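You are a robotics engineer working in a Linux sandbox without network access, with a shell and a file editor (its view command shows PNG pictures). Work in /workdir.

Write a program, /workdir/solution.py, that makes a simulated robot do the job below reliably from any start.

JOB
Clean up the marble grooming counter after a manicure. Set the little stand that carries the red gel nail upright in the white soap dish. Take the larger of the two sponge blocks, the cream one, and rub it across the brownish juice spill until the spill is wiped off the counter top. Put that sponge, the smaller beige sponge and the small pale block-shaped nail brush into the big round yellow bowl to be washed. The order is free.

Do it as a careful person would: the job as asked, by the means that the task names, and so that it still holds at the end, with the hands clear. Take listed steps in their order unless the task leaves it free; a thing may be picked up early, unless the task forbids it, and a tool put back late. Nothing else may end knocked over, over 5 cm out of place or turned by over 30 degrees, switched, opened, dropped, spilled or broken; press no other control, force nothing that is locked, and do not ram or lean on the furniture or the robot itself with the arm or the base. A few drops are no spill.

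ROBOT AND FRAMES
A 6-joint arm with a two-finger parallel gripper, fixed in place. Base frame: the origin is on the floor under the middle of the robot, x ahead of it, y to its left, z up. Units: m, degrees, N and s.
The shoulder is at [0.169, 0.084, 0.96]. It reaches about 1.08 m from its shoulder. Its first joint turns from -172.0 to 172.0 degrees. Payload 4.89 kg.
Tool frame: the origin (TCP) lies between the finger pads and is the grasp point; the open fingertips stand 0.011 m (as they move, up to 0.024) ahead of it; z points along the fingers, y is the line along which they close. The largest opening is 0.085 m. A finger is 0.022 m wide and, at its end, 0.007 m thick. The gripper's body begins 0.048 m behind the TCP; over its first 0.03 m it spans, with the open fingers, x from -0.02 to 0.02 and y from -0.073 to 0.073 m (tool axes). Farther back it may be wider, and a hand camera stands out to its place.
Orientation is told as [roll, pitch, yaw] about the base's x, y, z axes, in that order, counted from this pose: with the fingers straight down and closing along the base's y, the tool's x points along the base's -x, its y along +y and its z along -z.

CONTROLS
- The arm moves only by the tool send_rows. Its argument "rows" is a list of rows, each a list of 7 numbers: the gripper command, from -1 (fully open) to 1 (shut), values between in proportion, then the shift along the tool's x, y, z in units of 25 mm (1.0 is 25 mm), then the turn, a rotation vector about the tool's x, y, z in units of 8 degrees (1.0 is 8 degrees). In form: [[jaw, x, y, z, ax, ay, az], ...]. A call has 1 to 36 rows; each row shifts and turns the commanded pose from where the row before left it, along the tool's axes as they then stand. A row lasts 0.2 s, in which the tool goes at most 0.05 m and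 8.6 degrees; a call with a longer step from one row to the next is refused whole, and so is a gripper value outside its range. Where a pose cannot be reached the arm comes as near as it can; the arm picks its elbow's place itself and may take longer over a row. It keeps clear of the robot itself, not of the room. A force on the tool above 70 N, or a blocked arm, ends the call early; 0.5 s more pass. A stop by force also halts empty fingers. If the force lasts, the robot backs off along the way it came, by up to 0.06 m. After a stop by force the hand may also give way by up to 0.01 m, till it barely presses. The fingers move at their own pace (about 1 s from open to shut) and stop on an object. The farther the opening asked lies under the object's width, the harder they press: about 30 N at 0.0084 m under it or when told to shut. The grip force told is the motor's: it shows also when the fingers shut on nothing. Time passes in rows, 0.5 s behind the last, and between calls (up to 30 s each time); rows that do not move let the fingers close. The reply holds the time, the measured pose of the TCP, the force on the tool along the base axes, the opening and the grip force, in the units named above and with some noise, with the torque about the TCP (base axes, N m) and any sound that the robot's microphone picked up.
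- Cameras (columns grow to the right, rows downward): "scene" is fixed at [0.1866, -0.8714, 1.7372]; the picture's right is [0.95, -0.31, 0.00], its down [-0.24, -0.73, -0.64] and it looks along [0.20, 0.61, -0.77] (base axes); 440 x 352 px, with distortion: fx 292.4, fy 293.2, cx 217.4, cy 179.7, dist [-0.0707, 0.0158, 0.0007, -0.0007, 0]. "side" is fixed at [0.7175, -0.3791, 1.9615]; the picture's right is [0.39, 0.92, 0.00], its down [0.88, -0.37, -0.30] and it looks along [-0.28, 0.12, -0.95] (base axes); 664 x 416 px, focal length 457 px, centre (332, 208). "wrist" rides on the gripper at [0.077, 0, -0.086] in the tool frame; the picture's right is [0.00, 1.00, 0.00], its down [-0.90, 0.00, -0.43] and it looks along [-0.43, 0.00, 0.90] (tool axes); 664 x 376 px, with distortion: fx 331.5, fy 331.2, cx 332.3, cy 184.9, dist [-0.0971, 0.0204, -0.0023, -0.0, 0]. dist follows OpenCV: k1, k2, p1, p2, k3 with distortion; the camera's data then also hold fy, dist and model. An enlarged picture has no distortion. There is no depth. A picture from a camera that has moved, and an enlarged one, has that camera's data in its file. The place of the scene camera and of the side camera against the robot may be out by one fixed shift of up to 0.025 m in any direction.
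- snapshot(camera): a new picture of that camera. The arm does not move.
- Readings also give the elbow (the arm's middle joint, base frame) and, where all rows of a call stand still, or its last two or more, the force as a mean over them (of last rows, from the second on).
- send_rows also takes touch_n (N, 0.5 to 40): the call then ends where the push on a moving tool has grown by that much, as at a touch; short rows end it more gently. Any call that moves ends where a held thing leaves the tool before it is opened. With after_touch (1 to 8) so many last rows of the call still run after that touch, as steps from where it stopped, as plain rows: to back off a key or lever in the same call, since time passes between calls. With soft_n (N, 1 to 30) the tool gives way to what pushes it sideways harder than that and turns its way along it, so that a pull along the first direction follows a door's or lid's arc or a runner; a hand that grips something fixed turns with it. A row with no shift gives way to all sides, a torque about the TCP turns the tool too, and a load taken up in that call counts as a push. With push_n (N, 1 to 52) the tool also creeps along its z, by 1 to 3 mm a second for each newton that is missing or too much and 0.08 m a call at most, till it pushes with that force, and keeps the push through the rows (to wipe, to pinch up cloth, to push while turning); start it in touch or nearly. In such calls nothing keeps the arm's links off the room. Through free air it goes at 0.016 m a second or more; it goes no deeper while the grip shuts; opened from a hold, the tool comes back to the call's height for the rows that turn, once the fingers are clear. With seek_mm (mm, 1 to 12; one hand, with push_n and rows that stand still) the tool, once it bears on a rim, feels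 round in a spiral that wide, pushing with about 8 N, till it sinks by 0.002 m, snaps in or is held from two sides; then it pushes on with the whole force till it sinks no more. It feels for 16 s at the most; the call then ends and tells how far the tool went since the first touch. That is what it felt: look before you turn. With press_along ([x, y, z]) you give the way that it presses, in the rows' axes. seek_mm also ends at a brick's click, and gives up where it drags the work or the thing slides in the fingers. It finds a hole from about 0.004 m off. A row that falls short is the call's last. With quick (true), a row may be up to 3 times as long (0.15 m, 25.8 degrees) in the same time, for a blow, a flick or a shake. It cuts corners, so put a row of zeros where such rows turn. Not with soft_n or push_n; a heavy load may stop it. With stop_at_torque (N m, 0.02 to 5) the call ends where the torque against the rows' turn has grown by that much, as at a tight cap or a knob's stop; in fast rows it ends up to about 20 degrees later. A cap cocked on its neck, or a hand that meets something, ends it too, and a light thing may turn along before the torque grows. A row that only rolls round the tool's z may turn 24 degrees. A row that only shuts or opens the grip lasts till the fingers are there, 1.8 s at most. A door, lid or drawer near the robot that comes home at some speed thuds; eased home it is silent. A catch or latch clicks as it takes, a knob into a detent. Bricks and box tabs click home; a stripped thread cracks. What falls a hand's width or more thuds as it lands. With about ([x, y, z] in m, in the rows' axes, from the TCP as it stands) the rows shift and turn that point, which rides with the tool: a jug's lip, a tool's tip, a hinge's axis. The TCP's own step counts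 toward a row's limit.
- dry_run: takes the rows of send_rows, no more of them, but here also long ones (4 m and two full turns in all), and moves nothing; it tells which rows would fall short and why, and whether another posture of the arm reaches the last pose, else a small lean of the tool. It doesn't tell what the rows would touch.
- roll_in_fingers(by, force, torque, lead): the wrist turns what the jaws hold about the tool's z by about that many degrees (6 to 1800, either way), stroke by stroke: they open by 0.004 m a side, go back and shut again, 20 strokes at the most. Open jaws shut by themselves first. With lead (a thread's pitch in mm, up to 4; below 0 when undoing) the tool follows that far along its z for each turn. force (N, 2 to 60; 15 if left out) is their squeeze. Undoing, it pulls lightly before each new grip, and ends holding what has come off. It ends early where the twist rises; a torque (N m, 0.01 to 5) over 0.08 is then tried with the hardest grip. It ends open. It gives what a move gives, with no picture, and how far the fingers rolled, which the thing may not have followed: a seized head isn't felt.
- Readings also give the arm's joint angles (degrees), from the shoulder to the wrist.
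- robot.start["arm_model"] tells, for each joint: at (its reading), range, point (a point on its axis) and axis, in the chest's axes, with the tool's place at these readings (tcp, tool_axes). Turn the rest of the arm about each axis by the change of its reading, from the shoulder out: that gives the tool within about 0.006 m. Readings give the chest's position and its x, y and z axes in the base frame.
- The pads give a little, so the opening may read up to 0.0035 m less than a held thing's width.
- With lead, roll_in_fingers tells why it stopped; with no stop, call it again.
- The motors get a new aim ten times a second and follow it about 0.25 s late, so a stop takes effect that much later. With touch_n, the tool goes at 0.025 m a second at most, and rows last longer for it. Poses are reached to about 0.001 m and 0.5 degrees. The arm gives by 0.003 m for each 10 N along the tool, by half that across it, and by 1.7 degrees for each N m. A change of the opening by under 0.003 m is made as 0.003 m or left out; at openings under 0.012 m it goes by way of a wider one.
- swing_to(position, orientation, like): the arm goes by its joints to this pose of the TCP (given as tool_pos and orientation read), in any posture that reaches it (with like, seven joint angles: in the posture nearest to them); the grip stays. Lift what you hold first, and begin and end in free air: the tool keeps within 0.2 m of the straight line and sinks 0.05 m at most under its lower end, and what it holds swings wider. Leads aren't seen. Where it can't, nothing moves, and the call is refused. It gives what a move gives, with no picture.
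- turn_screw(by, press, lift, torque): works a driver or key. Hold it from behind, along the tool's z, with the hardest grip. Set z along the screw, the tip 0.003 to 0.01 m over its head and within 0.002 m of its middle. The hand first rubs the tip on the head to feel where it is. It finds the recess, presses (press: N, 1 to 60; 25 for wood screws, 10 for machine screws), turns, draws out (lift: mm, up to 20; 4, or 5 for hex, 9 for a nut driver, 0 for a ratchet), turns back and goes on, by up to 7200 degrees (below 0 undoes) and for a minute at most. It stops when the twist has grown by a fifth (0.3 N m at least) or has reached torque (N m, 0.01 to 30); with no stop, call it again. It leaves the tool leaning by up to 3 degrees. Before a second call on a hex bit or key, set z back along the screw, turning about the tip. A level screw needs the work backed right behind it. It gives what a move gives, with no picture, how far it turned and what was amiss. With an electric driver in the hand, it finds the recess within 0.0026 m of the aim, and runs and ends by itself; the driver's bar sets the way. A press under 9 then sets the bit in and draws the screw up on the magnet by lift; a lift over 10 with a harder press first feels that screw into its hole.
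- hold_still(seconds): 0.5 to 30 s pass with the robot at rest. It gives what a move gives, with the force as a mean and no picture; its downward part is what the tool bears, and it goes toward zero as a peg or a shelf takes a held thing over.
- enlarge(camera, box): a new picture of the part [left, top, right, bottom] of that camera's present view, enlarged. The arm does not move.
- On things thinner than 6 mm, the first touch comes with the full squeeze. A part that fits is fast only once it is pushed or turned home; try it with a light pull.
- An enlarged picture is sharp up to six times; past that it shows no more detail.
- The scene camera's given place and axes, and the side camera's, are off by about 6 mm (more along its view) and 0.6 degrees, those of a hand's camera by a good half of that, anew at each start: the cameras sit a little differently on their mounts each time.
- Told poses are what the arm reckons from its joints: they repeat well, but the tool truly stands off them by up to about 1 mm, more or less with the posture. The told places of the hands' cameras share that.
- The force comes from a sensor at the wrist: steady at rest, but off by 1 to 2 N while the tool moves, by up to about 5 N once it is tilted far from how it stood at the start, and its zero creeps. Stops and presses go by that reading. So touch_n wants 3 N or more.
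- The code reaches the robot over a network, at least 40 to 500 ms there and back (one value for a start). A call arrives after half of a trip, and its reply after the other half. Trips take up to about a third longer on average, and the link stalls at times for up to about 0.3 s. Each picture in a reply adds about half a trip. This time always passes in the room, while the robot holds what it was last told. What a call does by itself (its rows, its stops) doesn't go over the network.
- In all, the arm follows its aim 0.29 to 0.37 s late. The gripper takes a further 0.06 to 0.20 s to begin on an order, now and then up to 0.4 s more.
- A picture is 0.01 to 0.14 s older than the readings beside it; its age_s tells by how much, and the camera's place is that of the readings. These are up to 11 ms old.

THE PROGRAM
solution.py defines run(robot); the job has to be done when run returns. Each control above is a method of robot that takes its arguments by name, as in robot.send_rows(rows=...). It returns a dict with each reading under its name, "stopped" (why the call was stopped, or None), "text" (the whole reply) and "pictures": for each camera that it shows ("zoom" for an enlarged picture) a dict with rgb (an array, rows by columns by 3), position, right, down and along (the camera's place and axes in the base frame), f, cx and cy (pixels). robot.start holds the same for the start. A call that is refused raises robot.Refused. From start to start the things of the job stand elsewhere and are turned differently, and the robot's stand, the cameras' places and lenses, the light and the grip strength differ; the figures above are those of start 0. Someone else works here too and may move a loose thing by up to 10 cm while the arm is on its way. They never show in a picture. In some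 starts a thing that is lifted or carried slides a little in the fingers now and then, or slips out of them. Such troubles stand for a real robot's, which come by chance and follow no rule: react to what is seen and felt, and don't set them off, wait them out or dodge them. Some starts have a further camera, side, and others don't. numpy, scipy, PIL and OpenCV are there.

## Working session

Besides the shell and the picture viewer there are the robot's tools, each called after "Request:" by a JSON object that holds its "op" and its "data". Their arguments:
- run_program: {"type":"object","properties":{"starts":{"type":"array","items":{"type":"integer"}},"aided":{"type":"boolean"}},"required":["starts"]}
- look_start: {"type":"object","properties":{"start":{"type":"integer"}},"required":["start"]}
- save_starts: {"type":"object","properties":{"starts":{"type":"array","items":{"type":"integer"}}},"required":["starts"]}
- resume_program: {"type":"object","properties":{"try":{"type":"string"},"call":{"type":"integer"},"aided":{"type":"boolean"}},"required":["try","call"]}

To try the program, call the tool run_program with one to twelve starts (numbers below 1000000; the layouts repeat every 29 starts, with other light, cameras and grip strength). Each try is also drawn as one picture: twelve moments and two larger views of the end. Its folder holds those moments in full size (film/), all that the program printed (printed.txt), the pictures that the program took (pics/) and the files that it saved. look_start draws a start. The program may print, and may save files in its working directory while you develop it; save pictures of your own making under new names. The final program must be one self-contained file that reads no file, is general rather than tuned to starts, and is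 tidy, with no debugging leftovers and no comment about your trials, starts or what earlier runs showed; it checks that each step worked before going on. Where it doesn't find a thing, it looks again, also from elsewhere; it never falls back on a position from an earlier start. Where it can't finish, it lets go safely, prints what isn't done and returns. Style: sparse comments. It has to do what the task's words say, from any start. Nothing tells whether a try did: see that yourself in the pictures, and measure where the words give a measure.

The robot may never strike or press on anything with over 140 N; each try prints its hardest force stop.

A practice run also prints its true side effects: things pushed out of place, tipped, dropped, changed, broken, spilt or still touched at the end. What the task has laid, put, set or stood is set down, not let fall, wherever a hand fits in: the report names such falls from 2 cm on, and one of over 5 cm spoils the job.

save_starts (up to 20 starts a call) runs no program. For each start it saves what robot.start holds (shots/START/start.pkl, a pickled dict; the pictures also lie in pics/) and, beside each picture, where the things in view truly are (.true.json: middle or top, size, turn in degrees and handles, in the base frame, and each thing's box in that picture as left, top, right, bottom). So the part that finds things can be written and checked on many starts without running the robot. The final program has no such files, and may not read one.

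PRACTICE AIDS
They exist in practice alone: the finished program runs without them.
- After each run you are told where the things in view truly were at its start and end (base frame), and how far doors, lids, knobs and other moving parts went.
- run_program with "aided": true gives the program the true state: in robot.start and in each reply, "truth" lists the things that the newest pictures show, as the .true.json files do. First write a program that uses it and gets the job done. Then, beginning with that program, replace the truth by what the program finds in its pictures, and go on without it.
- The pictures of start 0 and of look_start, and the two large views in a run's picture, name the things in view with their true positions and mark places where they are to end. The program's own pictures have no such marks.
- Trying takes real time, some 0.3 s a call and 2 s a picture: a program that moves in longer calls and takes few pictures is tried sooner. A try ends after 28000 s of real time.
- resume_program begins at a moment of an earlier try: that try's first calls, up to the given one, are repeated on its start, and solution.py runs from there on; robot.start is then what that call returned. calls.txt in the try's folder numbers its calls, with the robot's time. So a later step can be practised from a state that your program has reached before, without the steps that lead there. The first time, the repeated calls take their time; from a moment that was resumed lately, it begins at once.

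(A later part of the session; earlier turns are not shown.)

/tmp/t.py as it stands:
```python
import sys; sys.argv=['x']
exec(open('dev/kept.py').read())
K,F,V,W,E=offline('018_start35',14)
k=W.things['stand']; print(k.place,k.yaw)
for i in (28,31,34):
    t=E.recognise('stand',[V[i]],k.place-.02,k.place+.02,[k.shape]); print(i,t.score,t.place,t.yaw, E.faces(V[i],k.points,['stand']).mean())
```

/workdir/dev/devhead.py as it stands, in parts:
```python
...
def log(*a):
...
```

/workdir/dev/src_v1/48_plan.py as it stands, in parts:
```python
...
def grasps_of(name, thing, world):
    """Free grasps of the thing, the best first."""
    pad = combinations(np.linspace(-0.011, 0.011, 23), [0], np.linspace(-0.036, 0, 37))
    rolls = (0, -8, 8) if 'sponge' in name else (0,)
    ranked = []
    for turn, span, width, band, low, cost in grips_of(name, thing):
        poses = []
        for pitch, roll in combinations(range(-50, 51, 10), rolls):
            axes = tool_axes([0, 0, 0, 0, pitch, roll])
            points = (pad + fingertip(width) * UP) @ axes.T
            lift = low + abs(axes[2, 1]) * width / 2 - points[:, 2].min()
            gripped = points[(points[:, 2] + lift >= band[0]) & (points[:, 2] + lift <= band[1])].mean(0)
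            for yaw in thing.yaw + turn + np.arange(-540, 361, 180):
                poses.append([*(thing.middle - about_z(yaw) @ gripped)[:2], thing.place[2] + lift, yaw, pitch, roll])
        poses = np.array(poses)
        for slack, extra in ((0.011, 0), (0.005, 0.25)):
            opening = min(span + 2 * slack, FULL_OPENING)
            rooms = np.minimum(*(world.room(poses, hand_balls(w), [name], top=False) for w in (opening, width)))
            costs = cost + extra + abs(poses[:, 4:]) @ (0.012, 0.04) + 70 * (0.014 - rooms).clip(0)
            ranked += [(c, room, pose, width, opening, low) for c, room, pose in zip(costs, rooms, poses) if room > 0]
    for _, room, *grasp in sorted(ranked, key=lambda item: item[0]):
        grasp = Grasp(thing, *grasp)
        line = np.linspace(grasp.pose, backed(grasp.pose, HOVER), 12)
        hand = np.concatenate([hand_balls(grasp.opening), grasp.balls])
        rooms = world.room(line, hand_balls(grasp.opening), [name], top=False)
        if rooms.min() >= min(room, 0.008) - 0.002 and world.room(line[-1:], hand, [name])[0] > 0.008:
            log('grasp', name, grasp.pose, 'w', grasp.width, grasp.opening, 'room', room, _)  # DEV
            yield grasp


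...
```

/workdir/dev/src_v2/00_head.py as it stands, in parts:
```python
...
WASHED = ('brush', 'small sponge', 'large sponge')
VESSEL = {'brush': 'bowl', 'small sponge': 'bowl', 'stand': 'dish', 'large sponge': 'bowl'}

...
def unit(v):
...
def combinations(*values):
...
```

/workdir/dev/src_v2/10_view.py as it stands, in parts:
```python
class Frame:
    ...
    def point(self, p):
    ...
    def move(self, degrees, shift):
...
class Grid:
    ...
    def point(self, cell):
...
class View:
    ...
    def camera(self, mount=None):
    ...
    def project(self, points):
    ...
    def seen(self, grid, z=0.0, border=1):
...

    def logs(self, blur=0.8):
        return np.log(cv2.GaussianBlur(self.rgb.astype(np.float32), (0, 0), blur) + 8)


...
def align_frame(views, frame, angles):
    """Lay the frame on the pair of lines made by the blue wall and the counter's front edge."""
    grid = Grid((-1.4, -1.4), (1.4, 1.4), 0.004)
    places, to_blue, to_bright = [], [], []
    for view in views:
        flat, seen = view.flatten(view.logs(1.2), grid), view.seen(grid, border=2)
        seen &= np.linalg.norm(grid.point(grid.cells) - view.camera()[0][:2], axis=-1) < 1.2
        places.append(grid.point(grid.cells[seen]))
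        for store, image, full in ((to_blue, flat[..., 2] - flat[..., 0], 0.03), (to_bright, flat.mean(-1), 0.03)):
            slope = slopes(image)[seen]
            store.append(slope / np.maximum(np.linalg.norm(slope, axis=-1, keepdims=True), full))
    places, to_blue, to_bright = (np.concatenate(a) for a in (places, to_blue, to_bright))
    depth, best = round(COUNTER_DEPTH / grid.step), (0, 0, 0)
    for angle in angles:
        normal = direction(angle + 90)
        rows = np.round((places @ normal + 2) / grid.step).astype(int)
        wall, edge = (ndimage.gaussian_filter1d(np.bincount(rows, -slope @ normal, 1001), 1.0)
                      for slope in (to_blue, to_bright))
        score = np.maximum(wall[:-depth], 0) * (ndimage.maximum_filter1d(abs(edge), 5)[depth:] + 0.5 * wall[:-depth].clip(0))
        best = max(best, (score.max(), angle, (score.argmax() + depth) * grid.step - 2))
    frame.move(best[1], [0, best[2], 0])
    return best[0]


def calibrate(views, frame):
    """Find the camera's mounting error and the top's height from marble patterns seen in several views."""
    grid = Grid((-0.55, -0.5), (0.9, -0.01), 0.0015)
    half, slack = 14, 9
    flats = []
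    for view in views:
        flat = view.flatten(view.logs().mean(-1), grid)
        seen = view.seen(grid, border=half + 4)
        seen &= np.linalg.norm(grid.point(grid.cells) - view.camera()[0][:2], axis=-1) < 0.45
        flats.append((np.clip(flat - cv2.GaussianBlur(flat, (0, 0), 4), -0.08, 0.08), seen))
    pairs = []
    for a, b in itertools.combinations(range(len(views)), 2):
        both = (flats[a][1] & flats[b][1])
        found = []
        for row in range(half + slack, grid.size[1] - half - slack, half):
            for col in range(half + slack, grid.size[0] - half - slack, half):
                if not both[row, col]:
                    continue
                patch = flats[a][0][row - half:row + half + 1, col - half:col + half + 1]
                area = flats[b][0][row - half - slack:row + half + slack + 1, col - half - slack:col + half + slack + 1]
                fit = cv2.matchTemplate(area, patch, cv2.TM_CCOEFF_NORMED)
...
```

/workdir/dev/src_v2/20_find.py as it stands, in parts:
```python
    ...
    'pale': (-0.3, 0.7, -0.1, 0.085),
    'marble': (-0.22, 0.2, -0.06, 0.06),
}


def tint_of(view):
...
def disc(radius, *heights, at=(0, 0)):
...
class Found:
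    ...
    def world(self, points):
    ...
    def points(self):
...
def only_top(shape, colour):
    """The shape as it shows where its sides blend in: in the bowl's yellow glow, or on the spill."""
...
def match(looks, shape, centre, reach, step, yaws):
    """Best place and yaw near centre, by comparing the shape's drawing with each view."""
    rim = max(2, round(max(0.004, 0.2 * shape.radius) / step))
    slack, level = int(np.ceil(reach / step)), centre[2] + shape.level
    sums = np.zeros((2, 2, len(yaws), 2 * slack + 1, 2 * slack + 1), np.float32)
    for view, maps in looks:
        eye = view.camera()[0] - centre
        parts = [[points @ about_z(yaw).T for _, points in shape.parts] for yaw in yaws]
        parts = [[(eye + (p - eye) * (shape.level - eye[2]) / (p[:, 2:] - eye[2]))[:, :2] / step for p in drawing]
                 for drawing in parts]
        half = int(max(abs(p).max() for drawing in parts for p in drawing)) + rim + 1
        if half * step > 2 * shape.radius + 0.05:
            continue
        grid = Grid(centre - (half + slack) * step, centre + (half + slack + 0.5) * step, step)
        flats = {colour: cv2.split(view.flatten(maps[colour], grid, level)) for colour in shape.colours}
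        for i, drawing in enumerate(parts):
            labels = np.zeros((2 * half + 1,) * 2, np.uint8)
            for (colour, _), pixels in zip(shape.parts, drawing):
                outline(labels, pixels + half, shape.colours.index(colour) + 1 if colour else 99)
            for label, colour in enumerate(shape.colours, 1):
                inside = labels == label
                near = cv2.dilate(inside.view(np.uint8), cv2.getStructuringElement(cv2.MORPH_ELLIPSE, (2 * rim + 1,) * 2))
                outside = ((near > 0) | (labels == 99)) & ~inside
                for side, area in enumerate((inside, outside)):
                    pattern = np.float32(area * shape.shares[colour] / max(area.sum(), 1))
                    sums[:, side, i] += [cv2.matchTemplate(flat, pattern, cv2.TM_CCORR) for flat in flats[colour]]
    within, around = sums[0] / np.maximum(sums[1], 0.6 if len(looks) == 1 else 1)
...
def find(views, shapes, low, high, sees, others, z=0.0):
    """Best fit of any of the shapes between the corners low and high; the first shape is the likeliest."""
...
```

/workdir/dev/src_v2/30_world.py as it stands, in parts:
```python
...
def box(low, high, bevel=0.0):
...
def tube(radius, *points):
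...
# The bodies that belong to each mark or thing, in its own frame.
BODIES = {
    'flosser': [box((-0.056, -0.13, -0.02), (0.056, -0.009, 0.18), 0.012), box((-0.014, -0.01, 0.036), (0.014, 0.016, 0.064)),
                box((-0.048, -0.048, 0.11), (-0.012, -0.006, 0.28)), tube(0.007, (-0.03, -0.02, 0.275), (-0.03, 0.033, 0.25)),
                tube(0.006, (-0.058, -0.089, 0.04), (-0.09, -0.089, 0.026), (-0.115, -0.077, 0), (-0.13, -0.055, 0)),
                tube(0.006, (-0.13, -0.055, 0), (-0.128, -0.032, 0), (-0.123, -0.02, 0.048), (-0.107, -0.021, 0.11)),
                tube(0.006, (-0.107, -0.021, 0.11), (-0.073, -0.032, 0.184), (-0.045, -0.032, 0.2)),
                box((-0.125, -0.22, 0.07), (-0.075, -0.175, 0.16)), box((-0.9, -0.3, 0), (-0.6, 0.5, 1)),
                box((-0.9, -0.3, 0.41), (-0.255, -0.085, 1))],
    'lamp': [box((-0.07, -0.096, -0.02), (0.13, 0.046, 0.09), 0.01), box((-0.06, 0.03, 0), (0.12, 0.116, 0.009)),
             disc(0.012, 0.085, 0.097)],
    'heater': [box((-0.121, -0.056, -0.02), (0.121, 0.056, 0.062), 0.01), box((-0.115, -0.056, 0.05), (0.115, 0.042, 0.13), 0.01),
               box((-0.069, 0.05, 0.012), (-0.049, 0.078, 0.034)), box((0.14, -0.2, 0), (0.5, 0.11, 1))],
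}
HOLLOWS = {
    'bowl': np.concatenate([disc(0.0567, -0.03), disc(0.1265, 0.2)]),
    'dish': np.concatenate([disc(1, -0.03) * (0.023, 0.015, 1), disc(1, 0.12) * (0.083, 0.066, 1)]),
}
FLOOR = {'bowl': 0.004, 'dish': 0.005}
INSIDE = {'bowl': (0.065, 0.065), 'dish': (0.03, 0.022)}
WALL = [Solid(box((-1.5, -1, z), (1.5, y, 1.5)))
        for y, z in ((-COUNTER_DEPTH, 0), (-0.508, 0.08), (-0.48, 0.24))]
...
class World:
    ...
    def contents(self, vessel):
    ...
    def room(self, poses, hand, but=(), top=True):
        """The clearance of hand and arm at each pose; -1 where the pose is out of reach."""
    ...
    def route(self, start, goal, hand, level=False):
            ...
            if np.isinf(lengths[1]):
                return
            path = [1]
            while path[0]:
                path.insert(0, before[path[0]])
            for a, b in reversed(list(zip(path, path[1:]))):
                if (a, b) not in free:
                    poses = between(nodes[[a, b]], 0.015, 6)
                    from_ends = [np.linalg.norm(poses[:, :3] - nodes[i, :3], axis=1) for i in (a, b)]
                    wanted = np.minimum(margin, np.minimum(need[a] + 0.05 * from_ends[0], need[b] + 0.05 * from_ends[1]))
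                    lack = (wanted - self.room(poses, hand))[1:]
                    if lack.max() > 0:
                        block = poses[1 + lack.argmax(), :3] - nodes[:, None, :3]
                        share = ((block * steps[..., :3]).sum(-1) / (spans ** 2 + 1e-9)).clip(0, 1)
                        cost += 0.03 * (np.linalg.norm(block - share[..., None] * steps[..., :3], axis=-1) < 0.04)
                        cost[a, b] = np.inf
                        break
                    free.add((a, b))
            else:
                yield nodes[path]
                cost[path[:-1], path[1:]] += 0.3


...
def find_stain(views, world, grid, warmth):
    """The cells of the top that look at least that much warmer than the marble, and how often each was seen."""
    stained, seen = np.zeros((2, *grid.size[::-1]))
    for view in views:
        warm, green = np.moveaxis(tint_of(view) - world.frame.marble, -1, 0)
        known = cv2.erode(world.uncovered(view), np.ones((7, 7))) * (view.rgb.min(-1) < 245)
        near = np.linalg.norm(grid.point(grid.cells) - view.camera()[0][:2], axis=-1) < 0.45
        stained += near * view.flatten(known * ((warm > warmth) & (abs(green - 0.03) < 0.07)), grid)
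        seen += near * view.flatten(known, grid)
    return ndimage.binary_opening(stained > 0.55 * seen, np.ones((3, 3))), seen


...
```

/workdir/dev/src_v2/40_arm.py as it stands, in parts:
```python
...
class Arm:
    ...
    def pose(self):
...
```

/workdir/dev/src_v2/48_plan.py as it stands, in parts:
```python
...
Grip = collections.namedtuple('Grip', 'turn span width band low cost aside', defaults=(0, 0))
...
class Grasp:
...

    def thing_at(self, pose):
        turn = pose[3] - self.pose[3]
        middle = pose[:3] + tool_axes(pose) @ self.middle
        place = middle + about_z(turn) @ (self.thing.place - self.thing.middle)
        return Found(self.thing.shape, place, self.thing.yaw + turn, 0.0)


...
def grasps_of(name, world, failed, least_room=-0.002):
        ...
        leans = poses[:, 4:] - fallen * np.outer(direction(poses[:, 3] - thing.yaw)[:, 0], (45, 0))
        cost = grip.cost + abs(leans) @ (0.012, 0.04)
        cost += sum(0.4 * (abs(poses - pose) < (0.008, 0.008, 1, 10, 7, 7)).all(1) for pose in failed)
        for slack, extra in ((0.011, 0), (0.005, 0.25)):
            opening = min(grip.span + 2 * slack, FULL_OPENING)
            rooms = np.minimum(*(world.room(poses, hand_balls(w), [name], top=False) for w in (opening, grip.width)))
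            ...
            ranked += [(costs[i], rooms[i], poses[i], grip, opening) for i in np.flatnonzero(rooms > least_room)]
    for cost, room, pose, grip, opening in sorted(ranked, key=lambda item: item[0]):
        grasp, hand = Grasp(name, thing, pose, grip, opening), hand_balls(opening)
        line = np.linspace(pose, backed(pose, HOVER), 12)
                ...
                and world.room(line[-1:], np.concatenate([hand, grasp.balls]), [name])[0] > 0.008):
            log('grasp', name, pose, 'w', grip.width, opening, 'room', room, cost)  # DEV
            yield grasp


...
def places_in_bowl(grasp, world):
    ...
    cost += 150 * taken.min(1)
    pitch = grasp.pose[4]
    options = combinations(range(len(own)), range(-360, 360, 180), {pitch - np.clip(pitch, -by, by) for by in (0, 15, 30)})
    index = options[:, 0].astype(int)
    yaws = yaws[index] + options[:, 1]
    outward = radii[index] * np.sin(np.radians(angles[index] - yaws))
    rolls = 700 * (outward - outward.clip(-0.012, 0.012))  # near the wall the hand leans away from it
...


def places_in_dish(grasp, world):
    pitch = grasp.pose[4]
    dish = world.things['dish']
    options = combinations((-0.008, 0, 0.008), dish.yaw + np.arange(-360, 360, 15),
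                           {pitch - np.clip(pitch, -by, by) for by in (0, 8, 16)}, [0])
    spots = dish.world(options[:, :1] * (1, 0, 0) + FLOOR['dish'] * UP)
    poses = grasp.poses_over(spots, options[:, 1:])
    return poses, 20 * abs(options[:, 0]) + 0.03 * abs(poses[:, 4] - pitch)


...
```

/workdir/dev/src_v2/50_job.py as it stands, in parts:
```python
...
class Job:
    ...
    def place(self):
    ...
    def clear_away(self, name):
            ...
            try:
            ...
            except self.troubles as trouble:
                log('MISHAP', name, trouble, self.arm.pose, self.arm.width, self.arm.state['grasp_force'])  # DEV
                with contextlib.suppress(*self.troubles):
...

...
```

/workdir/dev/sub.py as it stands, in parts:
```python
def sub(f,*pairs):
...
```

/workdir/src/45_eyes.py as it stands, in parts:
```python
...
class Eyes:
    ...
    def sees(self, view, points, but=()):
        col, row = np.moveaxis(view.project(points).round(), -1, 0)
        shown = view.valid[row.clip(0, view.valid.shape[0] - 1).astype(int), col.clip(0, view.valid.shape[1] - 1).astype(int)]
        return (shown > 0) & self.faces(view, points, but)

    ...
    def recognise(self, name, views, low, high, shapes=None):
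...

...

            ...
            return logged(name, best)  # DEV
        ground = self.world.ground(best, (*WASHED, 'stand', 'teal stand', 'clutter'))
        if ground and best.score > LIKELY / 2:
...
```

```bash
cd /workdir; grep -n "LIKELY / 2" src/45_eyes.py; awk 'length>120{print FILENAME":"FNR": "$0}' src/*.py
```

```text
112:        if ground and best.score > LIKELY / 2:
194:        return thing.score >= LIKELY / 2 and shift < tolerance and turn < 20
src/10_view.py:114:         score = np.maximum(wall[:-depth], 0) * (ndimage.maximum_filter1d(abs(edge), 5)[depth:] + 0.5 * wall[:-depth].clip(0))
src/10_view.py:147:                 bend = np.array([[2 * peak - near[1, 0] - near[1, 2], mixed], [mixed, 2 * peak - near[0, 1] - near[2, 1]]])
src/20_find.py:164:                 near = cv2.dilate(inside.view(np.uint8), cv2.getStructuringElement(cv2.MORPH_ELLIPSE, (2 * rim + 1,) * 2))
src/20_find.py:213:             seen = view.seen(grid, 0.047, 2) & (np.linalg.norm(grid.point(grid.cells) - view.camera()[0][:2], axis=-1) < 0.45)
src/20_find.py:226:             total, more, weight = (cv2.matchTemplate(a.astype(np.float32), b.astype(np.float32), cv2.TM_CCORR) for a, b in (
src/30_world.py:27:     'flosser': [box((-0.056, -0.13, -0.02), (0.056, -0.009, 0.18), 0.012), box((-0.014, -0.01, 0.036), (0.014, 0.016, 0.064)),
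src/30_world.py:28:                 box((-0.048, -0.048, 0.11), (-0.012, -0.006, 0.28)), tube(0.007, (-0.03, -0.02, 0.275), (-0.03, 0.033, 0.25)),
src/30_world.py:36:     'heater': [box((-0.121, -0.056, -0.02), (0.121, 0.056, 0.062), 0.01), box((-0.115, -0.056, 0.05), (0.115, 0.042, 0.13), 0.01),
src/30_world.py:186:         """Ways from start to goal through a lattice of free poses, the cheapest first; level keeps to the goal's height."""
src/30_world.py:193:         strays = start + chance.beta(0.3, 0.3, (300, 1)) * (goal - start) + chance.normal(0, (0.06, 0.06, 0.04, 15, 8, 8), (300, 6))
src/30_world.py:214:                     wanted = np.minimum(margin, np.minimum(need[a] + 0.05 * from_ends[0], need[b] + 0.05 * from_ends[1]))
src/30_world.py:235:         vivid = cv2.morphologyEx(cv2.morphologyEx(vivid, cv2.MORPH_OPEN, np.ones((3, 3))), cv2.MORPH_CLOSE, np.ones((9, 9)))
src/40_arm.py:13:         turn = Rotation.from_matrix(self.frame.axes.T) * Rotation.from_euler('xyz', self.state['orientation'], degrees=True)
src/45_eyes.py:17:         shown = view.valid[row.clip(0, view.valid.shape[0] - 1).astype(int), col.clip(0, view.valid.shape[1] - 1).astype(int)]
src/45_eyes.py:38:                 cost += 0.8 * (1 - np.linalg.norm(rays - unit(target - view.camera()[0]), axis=1) / 0.45).clip(0) / len(earlier) ** 0.5
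src/45_eyes.py:99:         loose = [things[other].points for other in (*WASHED, 'stand', 'teal stand') if other in things and other != name]
src/45_eyes.py:100:         bowl, spill = ([things[other].points] if other in things and other != name else [] for other in ('bowl', 'spill'))
src/45_eyes.py:120:         if name in WASHED and bowl and (abs(things['bowl'].place[:2] - (low + high) / 2) < (high - low) / 2 + 0.05).all():
src/45_eyes.py:124:                 fit = find(views, [only_top(shape, 'pale') for shape in shapes], middle - 0.05, middle + 0.05, sees, others, z)
src/45_eyes.py:157:             target = cells.reshape(-1, 3)[np.argmax(wanted * abs(ndimage.uniform_filter(wanted, 7, mode='constant')) ** 0.5)]
src/48_plan.py:51:                 yield Grip(turn, 0.0132 + 0.0128 * slant, 0.0132, (0.028, 0.032), low, 0.7 * slant + 80 * abs(aside), aside)
src/48_plan.py:136:     options = combinations(range(len(own)), range(-360, 360, 180), {pitch - np.clip(pitch, -by, by) for by in (0, 15, 30)})
src/50_job.py:28:         if self.bowl_slid or 'bowl' not in things or not 0.07 < np.linalg.norm(things[name].place - things['bowl'].place) < 0.15:
```

```bash
cd /workdir; cp -r src dev/src_v3; cat > /tmp/p.py <<'E'
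exec(open('dev/sub.py').read())
sub('10_view.py',
("    def logs(self, blur=0.8):",
 "    def near(self, grid, reach=0.45):\n        return np.linalg.norm(grid.point(grid.cells) - self.camera()[0][:2], axis=-1) < reach\n\n    def logs(self, blur=0.8):"),
("""view.seen(grid, border=2)
        seen &= np.linalg.norm(grid.point(grid.cells) - view.camera()[0][:2], axis=-1) < 1.2
""","view.seen(grid, border=2) & view.near(grid, 1.2)\n"),
("""        for store, image, full in ((to_blue, flat[..., 2] - flat[..., 0], 0.03), (to_bright, flat.mean(-1), 0.03)):""",
 """        for store, image in ((to_blue, flat[..., 2] - flat[..., 0]), (to_bright, flat.mean(-1))):"""),
("keepdims=True), full))","keepdims=True), 0.03))"),
("""        score = np.maximum(wall[:-depth], 0) * (ndimage.maximum_filter1d(abs(edge), 5)[depth:] + 0.5 * wall[:-depth].clip(0))
""","""        wall = wall[:-depth].clip(0)
        score = wall * (ndimage.maximum_filter1d(abs(edge), 5)[depth:] + 0.5 * wall)
"""),
("    frame.move(best[1], [0, best[2], 0])\n    return best[0]\n","    frame.move(best[1], [0, best[2], 0])\n"),
("""view.seen(grid, border=half + 4)
        seen &= np.linalg.norm(grid.point(grid.cells) - view.camera()[0][:2], axis=-1) < 0.45
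""","view.seen(grid, border=half + 4) & view.near(grid)\n"),
("both = (flats[a][1] & flats[b][1])","both = flats[a][1] & flats[b][1]"),
("""bend = np.array([[2 * peak - near[1, 0] - near[1, 2], mixed], [mixed, 2 * peak - near[0, 1] - near[2, 1]]])""",
 """bend = np.array([[2 * peak - near[1, 0] - near[1, 2], mixed],
                                 [mixed, 2 * peak - near[0, 1] - near[2, 1]]])"""))
sub('20_find.py',
("""    slack, level = int(np.ceil(reach / step)), centre[2] + shape.level
""","""    halo = cv2.getStructuringElement(cv2.MORPH_ELLIPSE, (2 * rim + 1,) * 2)
    slack, level = int(np.ceil(reach / step)), centre[2] + shape.level
"""),
("""                near = cv2.dilate(inside.view(np.uint8), cv2.getStructuringElement(cv2.MORPH_ELLIPSE, (2 * rim + 1,) * 2))
                outside = ((near > 0) | (labels == 99)) & ~inside
""","""                outside = ((cv2.dilate(inside.view(np.uint8), halo) > 0) | (labels == UNCOLOURED)) & ~inside
"""),
("+ 1 if colour else 99)","+ 1 if colour else UNCOLOURED)"),
("""    'marble': (-0.22, 0.2, -0.06, 0.06),
}
""","""    'marble': (-0.22, 0.2, -0.06, 0.06),
}
UNCOLOURED = 99
"""),
("(np.linalg.norm(grid.point(grid.cells) - view.camera()[0][:2], axis=-1) < 0.45)","view.near(grid)"),
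("""            total, more, weight = (cv2.matchTemplate(a.astype(np.float32), b.astype(np.float32), cv2.TM_CCORR) for a, b in (
                (edges.real, pattern.real), (edges.imag, pattern.imag), (known, abs(pattern))))
            share = (total + more) /""",
"""            pairs = (edges.real, pattern.real), (edges.imag, pattern.imag), (known, abs(pattern))
            real, imaginary, weight = (cv2.matchTemplate(np.float32(a), np.float32(b), cv2.TM_CCORR) for a, b in pairs)
            share = (real + imaginary) /"""))
s=open('src/30_world.py').read()
a=s.index("BODIES = {"); b=s.index("HOLLOWS = {")
s=s[:a]+'''BODIES = {
    'flosser': [box((-0.056, -0.13, -0.02), (0.056, -0.009, 0.18), 0.012),  # tank
                box((-0.014, -0.01, 0.036), (0.014, 0.016, 0.064)),  # dial
                box((-0.048, -0.048, 0.11), (-0.012, -0.006, 0.28)),  # wand
                tube(0.007, (-0.03, -0.02, 0.275), (-0.03, 0.033, 0.25)),
                tube(0.006, (-0.058, -0.089, 0.04), (-0.09, -0.089, 0.026), (-0.115, -0.077, 0), (-0.13, -0.055, 0)),
                tube(0.006, (-0.13, -0.055, 0), (-0.128, -0.032, 0), (-0.123, -0.02, 0.048), (-0.107, -0.021, 0.11)),
                tube(0.006, (-0.107, -0.021, 0.11), (-0.073, -0.032, 0.184), (-0.045, -0.032, 0.2)),
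                box((-0.125, -0.22, 0.07), (-0.075, -0.175, 0.16)),  # plug
                box((-0.9, -0.3, 0), (-0.6, 0.5, 1)),
                box((-0.9, -0.3, 0.41), (-0.255, -0.085, 1))],  # shelf
    'lamp': [box((-0.07, -0.096, -0.02), (0.13, 0.046, 0.09), 0.01),
             box((-0.06, 0.03, 0), (0.12, 0.116, 0.009)),  # tray
             disc(0.012, 0.085, 0.097)],  # button
    'heater': [box((-0.121, -0.056, -0.02), (0.121, 0.056, 0.062), 0.01),
               box((-0.115, -0.056, 0.05), (0.115, 0.042, 0.13), 0.01),  # lid
               box((-0.069, 0.05, 0.012), (-0.049, 0.078, 0.034)),  # switch
               box((0.14, -0.2, 0), (0.5, 0.11, 1))],  # towel warmer
}
'''+s[b:]
open('src/30_world.py','w').write(s)
sub('30_world.py',
('"""Ways from start to goal through a lattice of free poses, the cheapest first; level keeps to the goal\'s height."""',
 '"""Ways through a lattice of free poses, the cheapest first; level keeps them to the goal\'s height."""'),
("""(goal - start) + chance.normal(0, (0.06, 0.06, 0.04, 15, 8, 8), (300, 6))""",
 """(goal - start)
        strays += chance.normal(0, (0.06, 0.06, 0.04, 15, 8, 8), (300, 6))"""),
("""                    from_ends = [np.linalg.norm(poses[:, :3] - nodes[i, :3], axis=1) for i in (a, b)]
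                    wanted = np.minimum(margin, np.minimum(need[a] + 0.05 * from_ends[0], need[b] + 0.05 * from_ends[1]))
                    lack = (wanted - self.room(poses, hand))[1:]
                    if lack.max() > 0:
                        block = poses[1 + lack.argmax(), :3] - nodes[:, None, :3]
                        share = ((block * steps[..., :3]).sum(-1) / (spans ** 2 + 1e-9)).clip(0, 1)
                        cost += 0.03 * (np.linalg.norm(block - share[..., None] * steps[..., :3], axis=-1) < 0.04)
""","""                    wanted = [need[i] + 0.05 * np.linalg.norm(poses[:, :3] - nodes[i, :3], axis=1) for i in (a, b)]
                    lack = (np.minimum(margin, np.minimum(*wanted)) - self.room(poses, hand))[1:]
                    if lack.max() > 0:
                        snag = poses[1 + lack.argmax(), :3] - nodes[:, None, :3]
                        share = ((snag * steps[..., :3]).sum(-1) / (spans ** 2 + 1e-9)).clip(0, 1)
                        cost += 0.03 * (np.linalg.norm(snag - share[..., None] * steps[..., :3], axis=-1) < 0.04)
"""),
("""        vivid = cv2.morphologyEx(cv2.morphologyEx(vivid, cv2.MORPH_OPEN, np.ones((3, 3))), cv2.MORPH_CLOSE, np.ones((9, 9)))
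""","""        vivid = cv2.morphologyEx(vivid, cv2.MORPH_OPEN, np.ones((3, 3)))
        vivid = cv2.morphologyEx(vivid, cv2.MORPH_CLOSE, np.ones((9, 9)))
"""),
("near = np.linalg.norm(grid.point(grid.cells) - view.camera()[0][:2], axis=-1) < 0.45","near = view.near(grid)"))
sub('40_arm.py',
("""        turn = Rotation.from_matrix(self.frame.axes.T) * Rotation.from_euler('xyz', self.state['orientation'], degrees=True)
        yaw, pitch, roll = turn.as_euler(""","""        turn = Rotation.from_euler('xyz', self.state['orientation'], degrees=True)
        yaw, pitch, roll = (Rotation.from_matrix(self.frame.axes.T) * turn).as_euler("""))
sub('45_eyes.py',
("""        col, row = np.moveaxis(view.project(points).round(), -1, 0)
        shown = view.valid[row.clip(0, view.valid.shape[0] - 1).astype(int), col.clip(0, view.valid.shape[1] - 1).astype(int)]
        return (shown > 0) & self""","""        pixels = view.project(points).round().clip(0, np.array(view.valid.shape[::-1]) - 1).astype(int)
        return (view.valid[pixels[..., 1], pixels[..., 0]] > 0) & self"""),
("""                cost += 0.8 * (1 - np.linalg.norm(rays - unit(target - view.camera()[0]), axis=1) / 0.45).clip(0) / len(earlier) ** 0.5
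""","""                apart = np.linalg.norm(rays - unit(target - view.camera()[0]), axis=1)
                cost += 0.8 * (1 - apart / 0.45).clip(0) / len(earlier) ** 0.5
"""),
("""        loose = [things[other].points for other in (*WASHED, 'stand', 'teal stand') if other in things and other != name]
        bowl, spill = ([things[other].points] if other in things and other != name else [] for other in ('bowl', 'spill'))
""","""        loose, bowl, spill = ([things[other].points for other in names if other in things and other != name]
                              for names in (LOOSE, ['bowl'], ['spill']))
"""),
("(*WASHED, 'stand', 'teal stand', 'clutter')","(*LOOSE, 'clutter')"),
("""        if name in WASHED and bowl and (abs(things['bowl'].place[:2] - (low + high) / 2) < (high - low) / 2 + 0.05).all():
            middle = things['bowl'].place
            tops = [things[other].points[:, 2].max() for other in self.world.contents('bowl') if other != name]
            for z in (FLOOR['bowl'], *tops):
                fit = find(views, [only_top(shape, 'pale') for shape in shapes], middle - 0.05, middle + 0.05, sees, others, z)
""","""        corners = [things['bowl'].place[:2] + out for out in (-0.05, 0.05)] if name in WASHED and bowl else None
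        if corners and (corners[0] < high).all() and (corners[1] > low).all():
            tops = [things[other].points[:, 2].max() for other in self.world.contents('bowl') if other != name]
            for z in (FLOOR['bowl'], *tops):
                fit = find(views, [only_top(shape, 'pale') for shape in shapes], *corners, sees, others, z)
"""),
("""            target = cells.reshape(-1, 3)[np.argmax(wanted * abs(ndimage.uniform_filter(wanted, 7, mode='constant')) ** 0.5)]
""","""            around = abs(ndimage.uniform_filter(wanted, 7, mode='constant'))
            target = cells.reshape(-1, 3)[np.argmax(wanted * around ** 0.5)]
"""))
sub('00_head.py',("VESSEL = {","LOOSE = (*WASHED, 'stand', 'teal stand')\nVESSEL = {"))
sub('48_plan.py',
("""                yield Grip(turn, 0.0132 + 0.0128 * slant, 0.0132, (0.028, 0.032), low, 0.7 * slant + 80 * abs(aside), aside)
""","""                cost = 0.7 * slant + 80 * abs(aside)
                yield Grip(turn, 0.0132 + 0.0128 * slant, 0.0132, (0.028, 0.032), low, cost, aside)
"""),
("""    pitch = grasp.pose[4]
    options = combinations(range(len(own)), range(-360, 360, 180), {pitch - np.clip(pitch, -by, by) for by in (0, 15, 30)})
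""","""    options = combinations(range(len(own)), range(-360, 360, 180), grasp.pitches(0, 15, 30))
"""),
("""    pitch = grasp.pose[4]
    dish = world.things['dish']
    options = combinations((-0.008, 0, 0.008), dish.yaw + np.arange(-360, 360, 15),
                           {pitch - np.clip(pitch, -by, by) for by in (0, 8, 16)}, [0])
""","""    dish = world.things['dish']
    options = combinations((-0.008, 0, 0.008), dish.yaw + np.arange(-360, 360, 15), grasp.pitches(0, 8, 16), [0])
"""),
("0.03 * abs(poses[:, 4] - pitch)","0.03 * abs(poses[:, 4] - grasp.pose[4])"),
("    def thing_at(self, pose):",'''    def pitches(self, *reliefs):
        """The tool's pitch, brought nearer to plumb by up to each of these angles."""
        return {self.pose[4] - np.clip(self.pose[4], -by, by) for by in reliefs}

    def thing_at(self, pose):'''),
("    for cost, room, pose, grip, opening in sorted(","    for _, room, pose, grip, opening in sorted("),
("'room', room, cost)  # DEV","'room', room, _)  # DEV"))
sub('50_job.py',
("""        if self.bowl_slid or 'bowl' not in things or not 0.07 < np.linalg.norm(things[name].place - things['bowl'].place) < 0.15:
            return False
""","""        if self.bowl_slid or 'bowl' not in things:
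            return False
        if not 0.07 < np.linalg.norm(things[name].place - things['bowl'].place) < 0.15:
            return False
"""),
("""                log('MISHAP', name,""","""                print(f'{name}: {trouble}')
                log('MISHAP', name,"""))
E
python /tmp/p.py; awk 'length>120{print FILENAME":"FNR": "$0}' src/*.py; python dev/build.py final
cat > dev/lint.py <<'E'
import ast,builtins,re,collections
src=open('/workdir/solution.py').read(); T=ast.parse(src)
names=collections.Counter(n.id for n in ast.walk(T) if isinstance(n,ast.Name) and isinstance(n.ctx,ast.Load))
attrs=collections.Counter(n.attr for n in ast.walk(T) if isinstance(n,ast.Attribute) and isinstance(n.ctx,ast.Load))
defs=set()
for n in ast.walk(T):
    if isinstance(n,(ast.FunctionDef,ast.ClassDef)):
        defs.add(n.name)
        if not names[n.name] and not attrs[n.name] and not n.name.startswith('__'): print('unused def',n.name)
    if isinstance(n,ast.FunctionDef):
        loads={m.id for m in ast.walk(n) if isinstance(m,ast.Name) and isinstance(m.ctx,ast.Load)}
        st={m.id for m in ast.walk(n) if isinstance(m,ast.Name) and isinstance(m.ctx,ast.Store)}|{a.arg for a in n.args.args}
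        for u in st-loads-{'_','self'}: print('unused local',n.name,u)
    if isinstance(n,ast.Name) and isinstance(n.ctx,ast.Store): defs.add(n.id)
    if isinstance(n,ast.arg): defs.add(n.arg)
    if isinstance(n,ast.ExceptHandler) and n.name: defs.add(n.name)
    if isinstance(n,ast.alias):
        defs.add(n.asname or n.name)
        if not names[n.asname or n.name]: print('unused import',n.name)
    if isinstance(n,ast.Attribute) and isinstance(n.ctx,ast.Store) and not attrs[n.attr]: print('unused attr',n.attr)
for n in T.body:
    if isinstance(n,ast.Assign):
        for m in ast.walk(n.targets[0]):
            if isinstance(m,ast.Name) and not names[m.id]: print('unused global',m.id)
print('undefined',[k for k in names if k not in defs and not hasattr(builtins,k)])
print('long',[i+1 for i,l in enumerate(src.split('\n')) if len(l)>120], 'dev', re.findall(r'DEV|\blog\(\'|pickle|open\(',src), len(src.split('\n')))
E
python dev/lint.py; python dev/build.py; python /tmp/t.py
```

```text
unused def run
undefined []
long [] dev [] 1490
[ 0.4845 -0.119   0.    ] 119.0
28 0.3293682932853699 [ 0.4855 -0.119   0.    ] 117.0 0.75
31 0.3925344944000244 [ 0.4855 -0.1195  0.    ] 117.0 0.775
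34 0.2686021625995636 [ 0.4855 -0.1195  0.    ] 117.0 0.75
```

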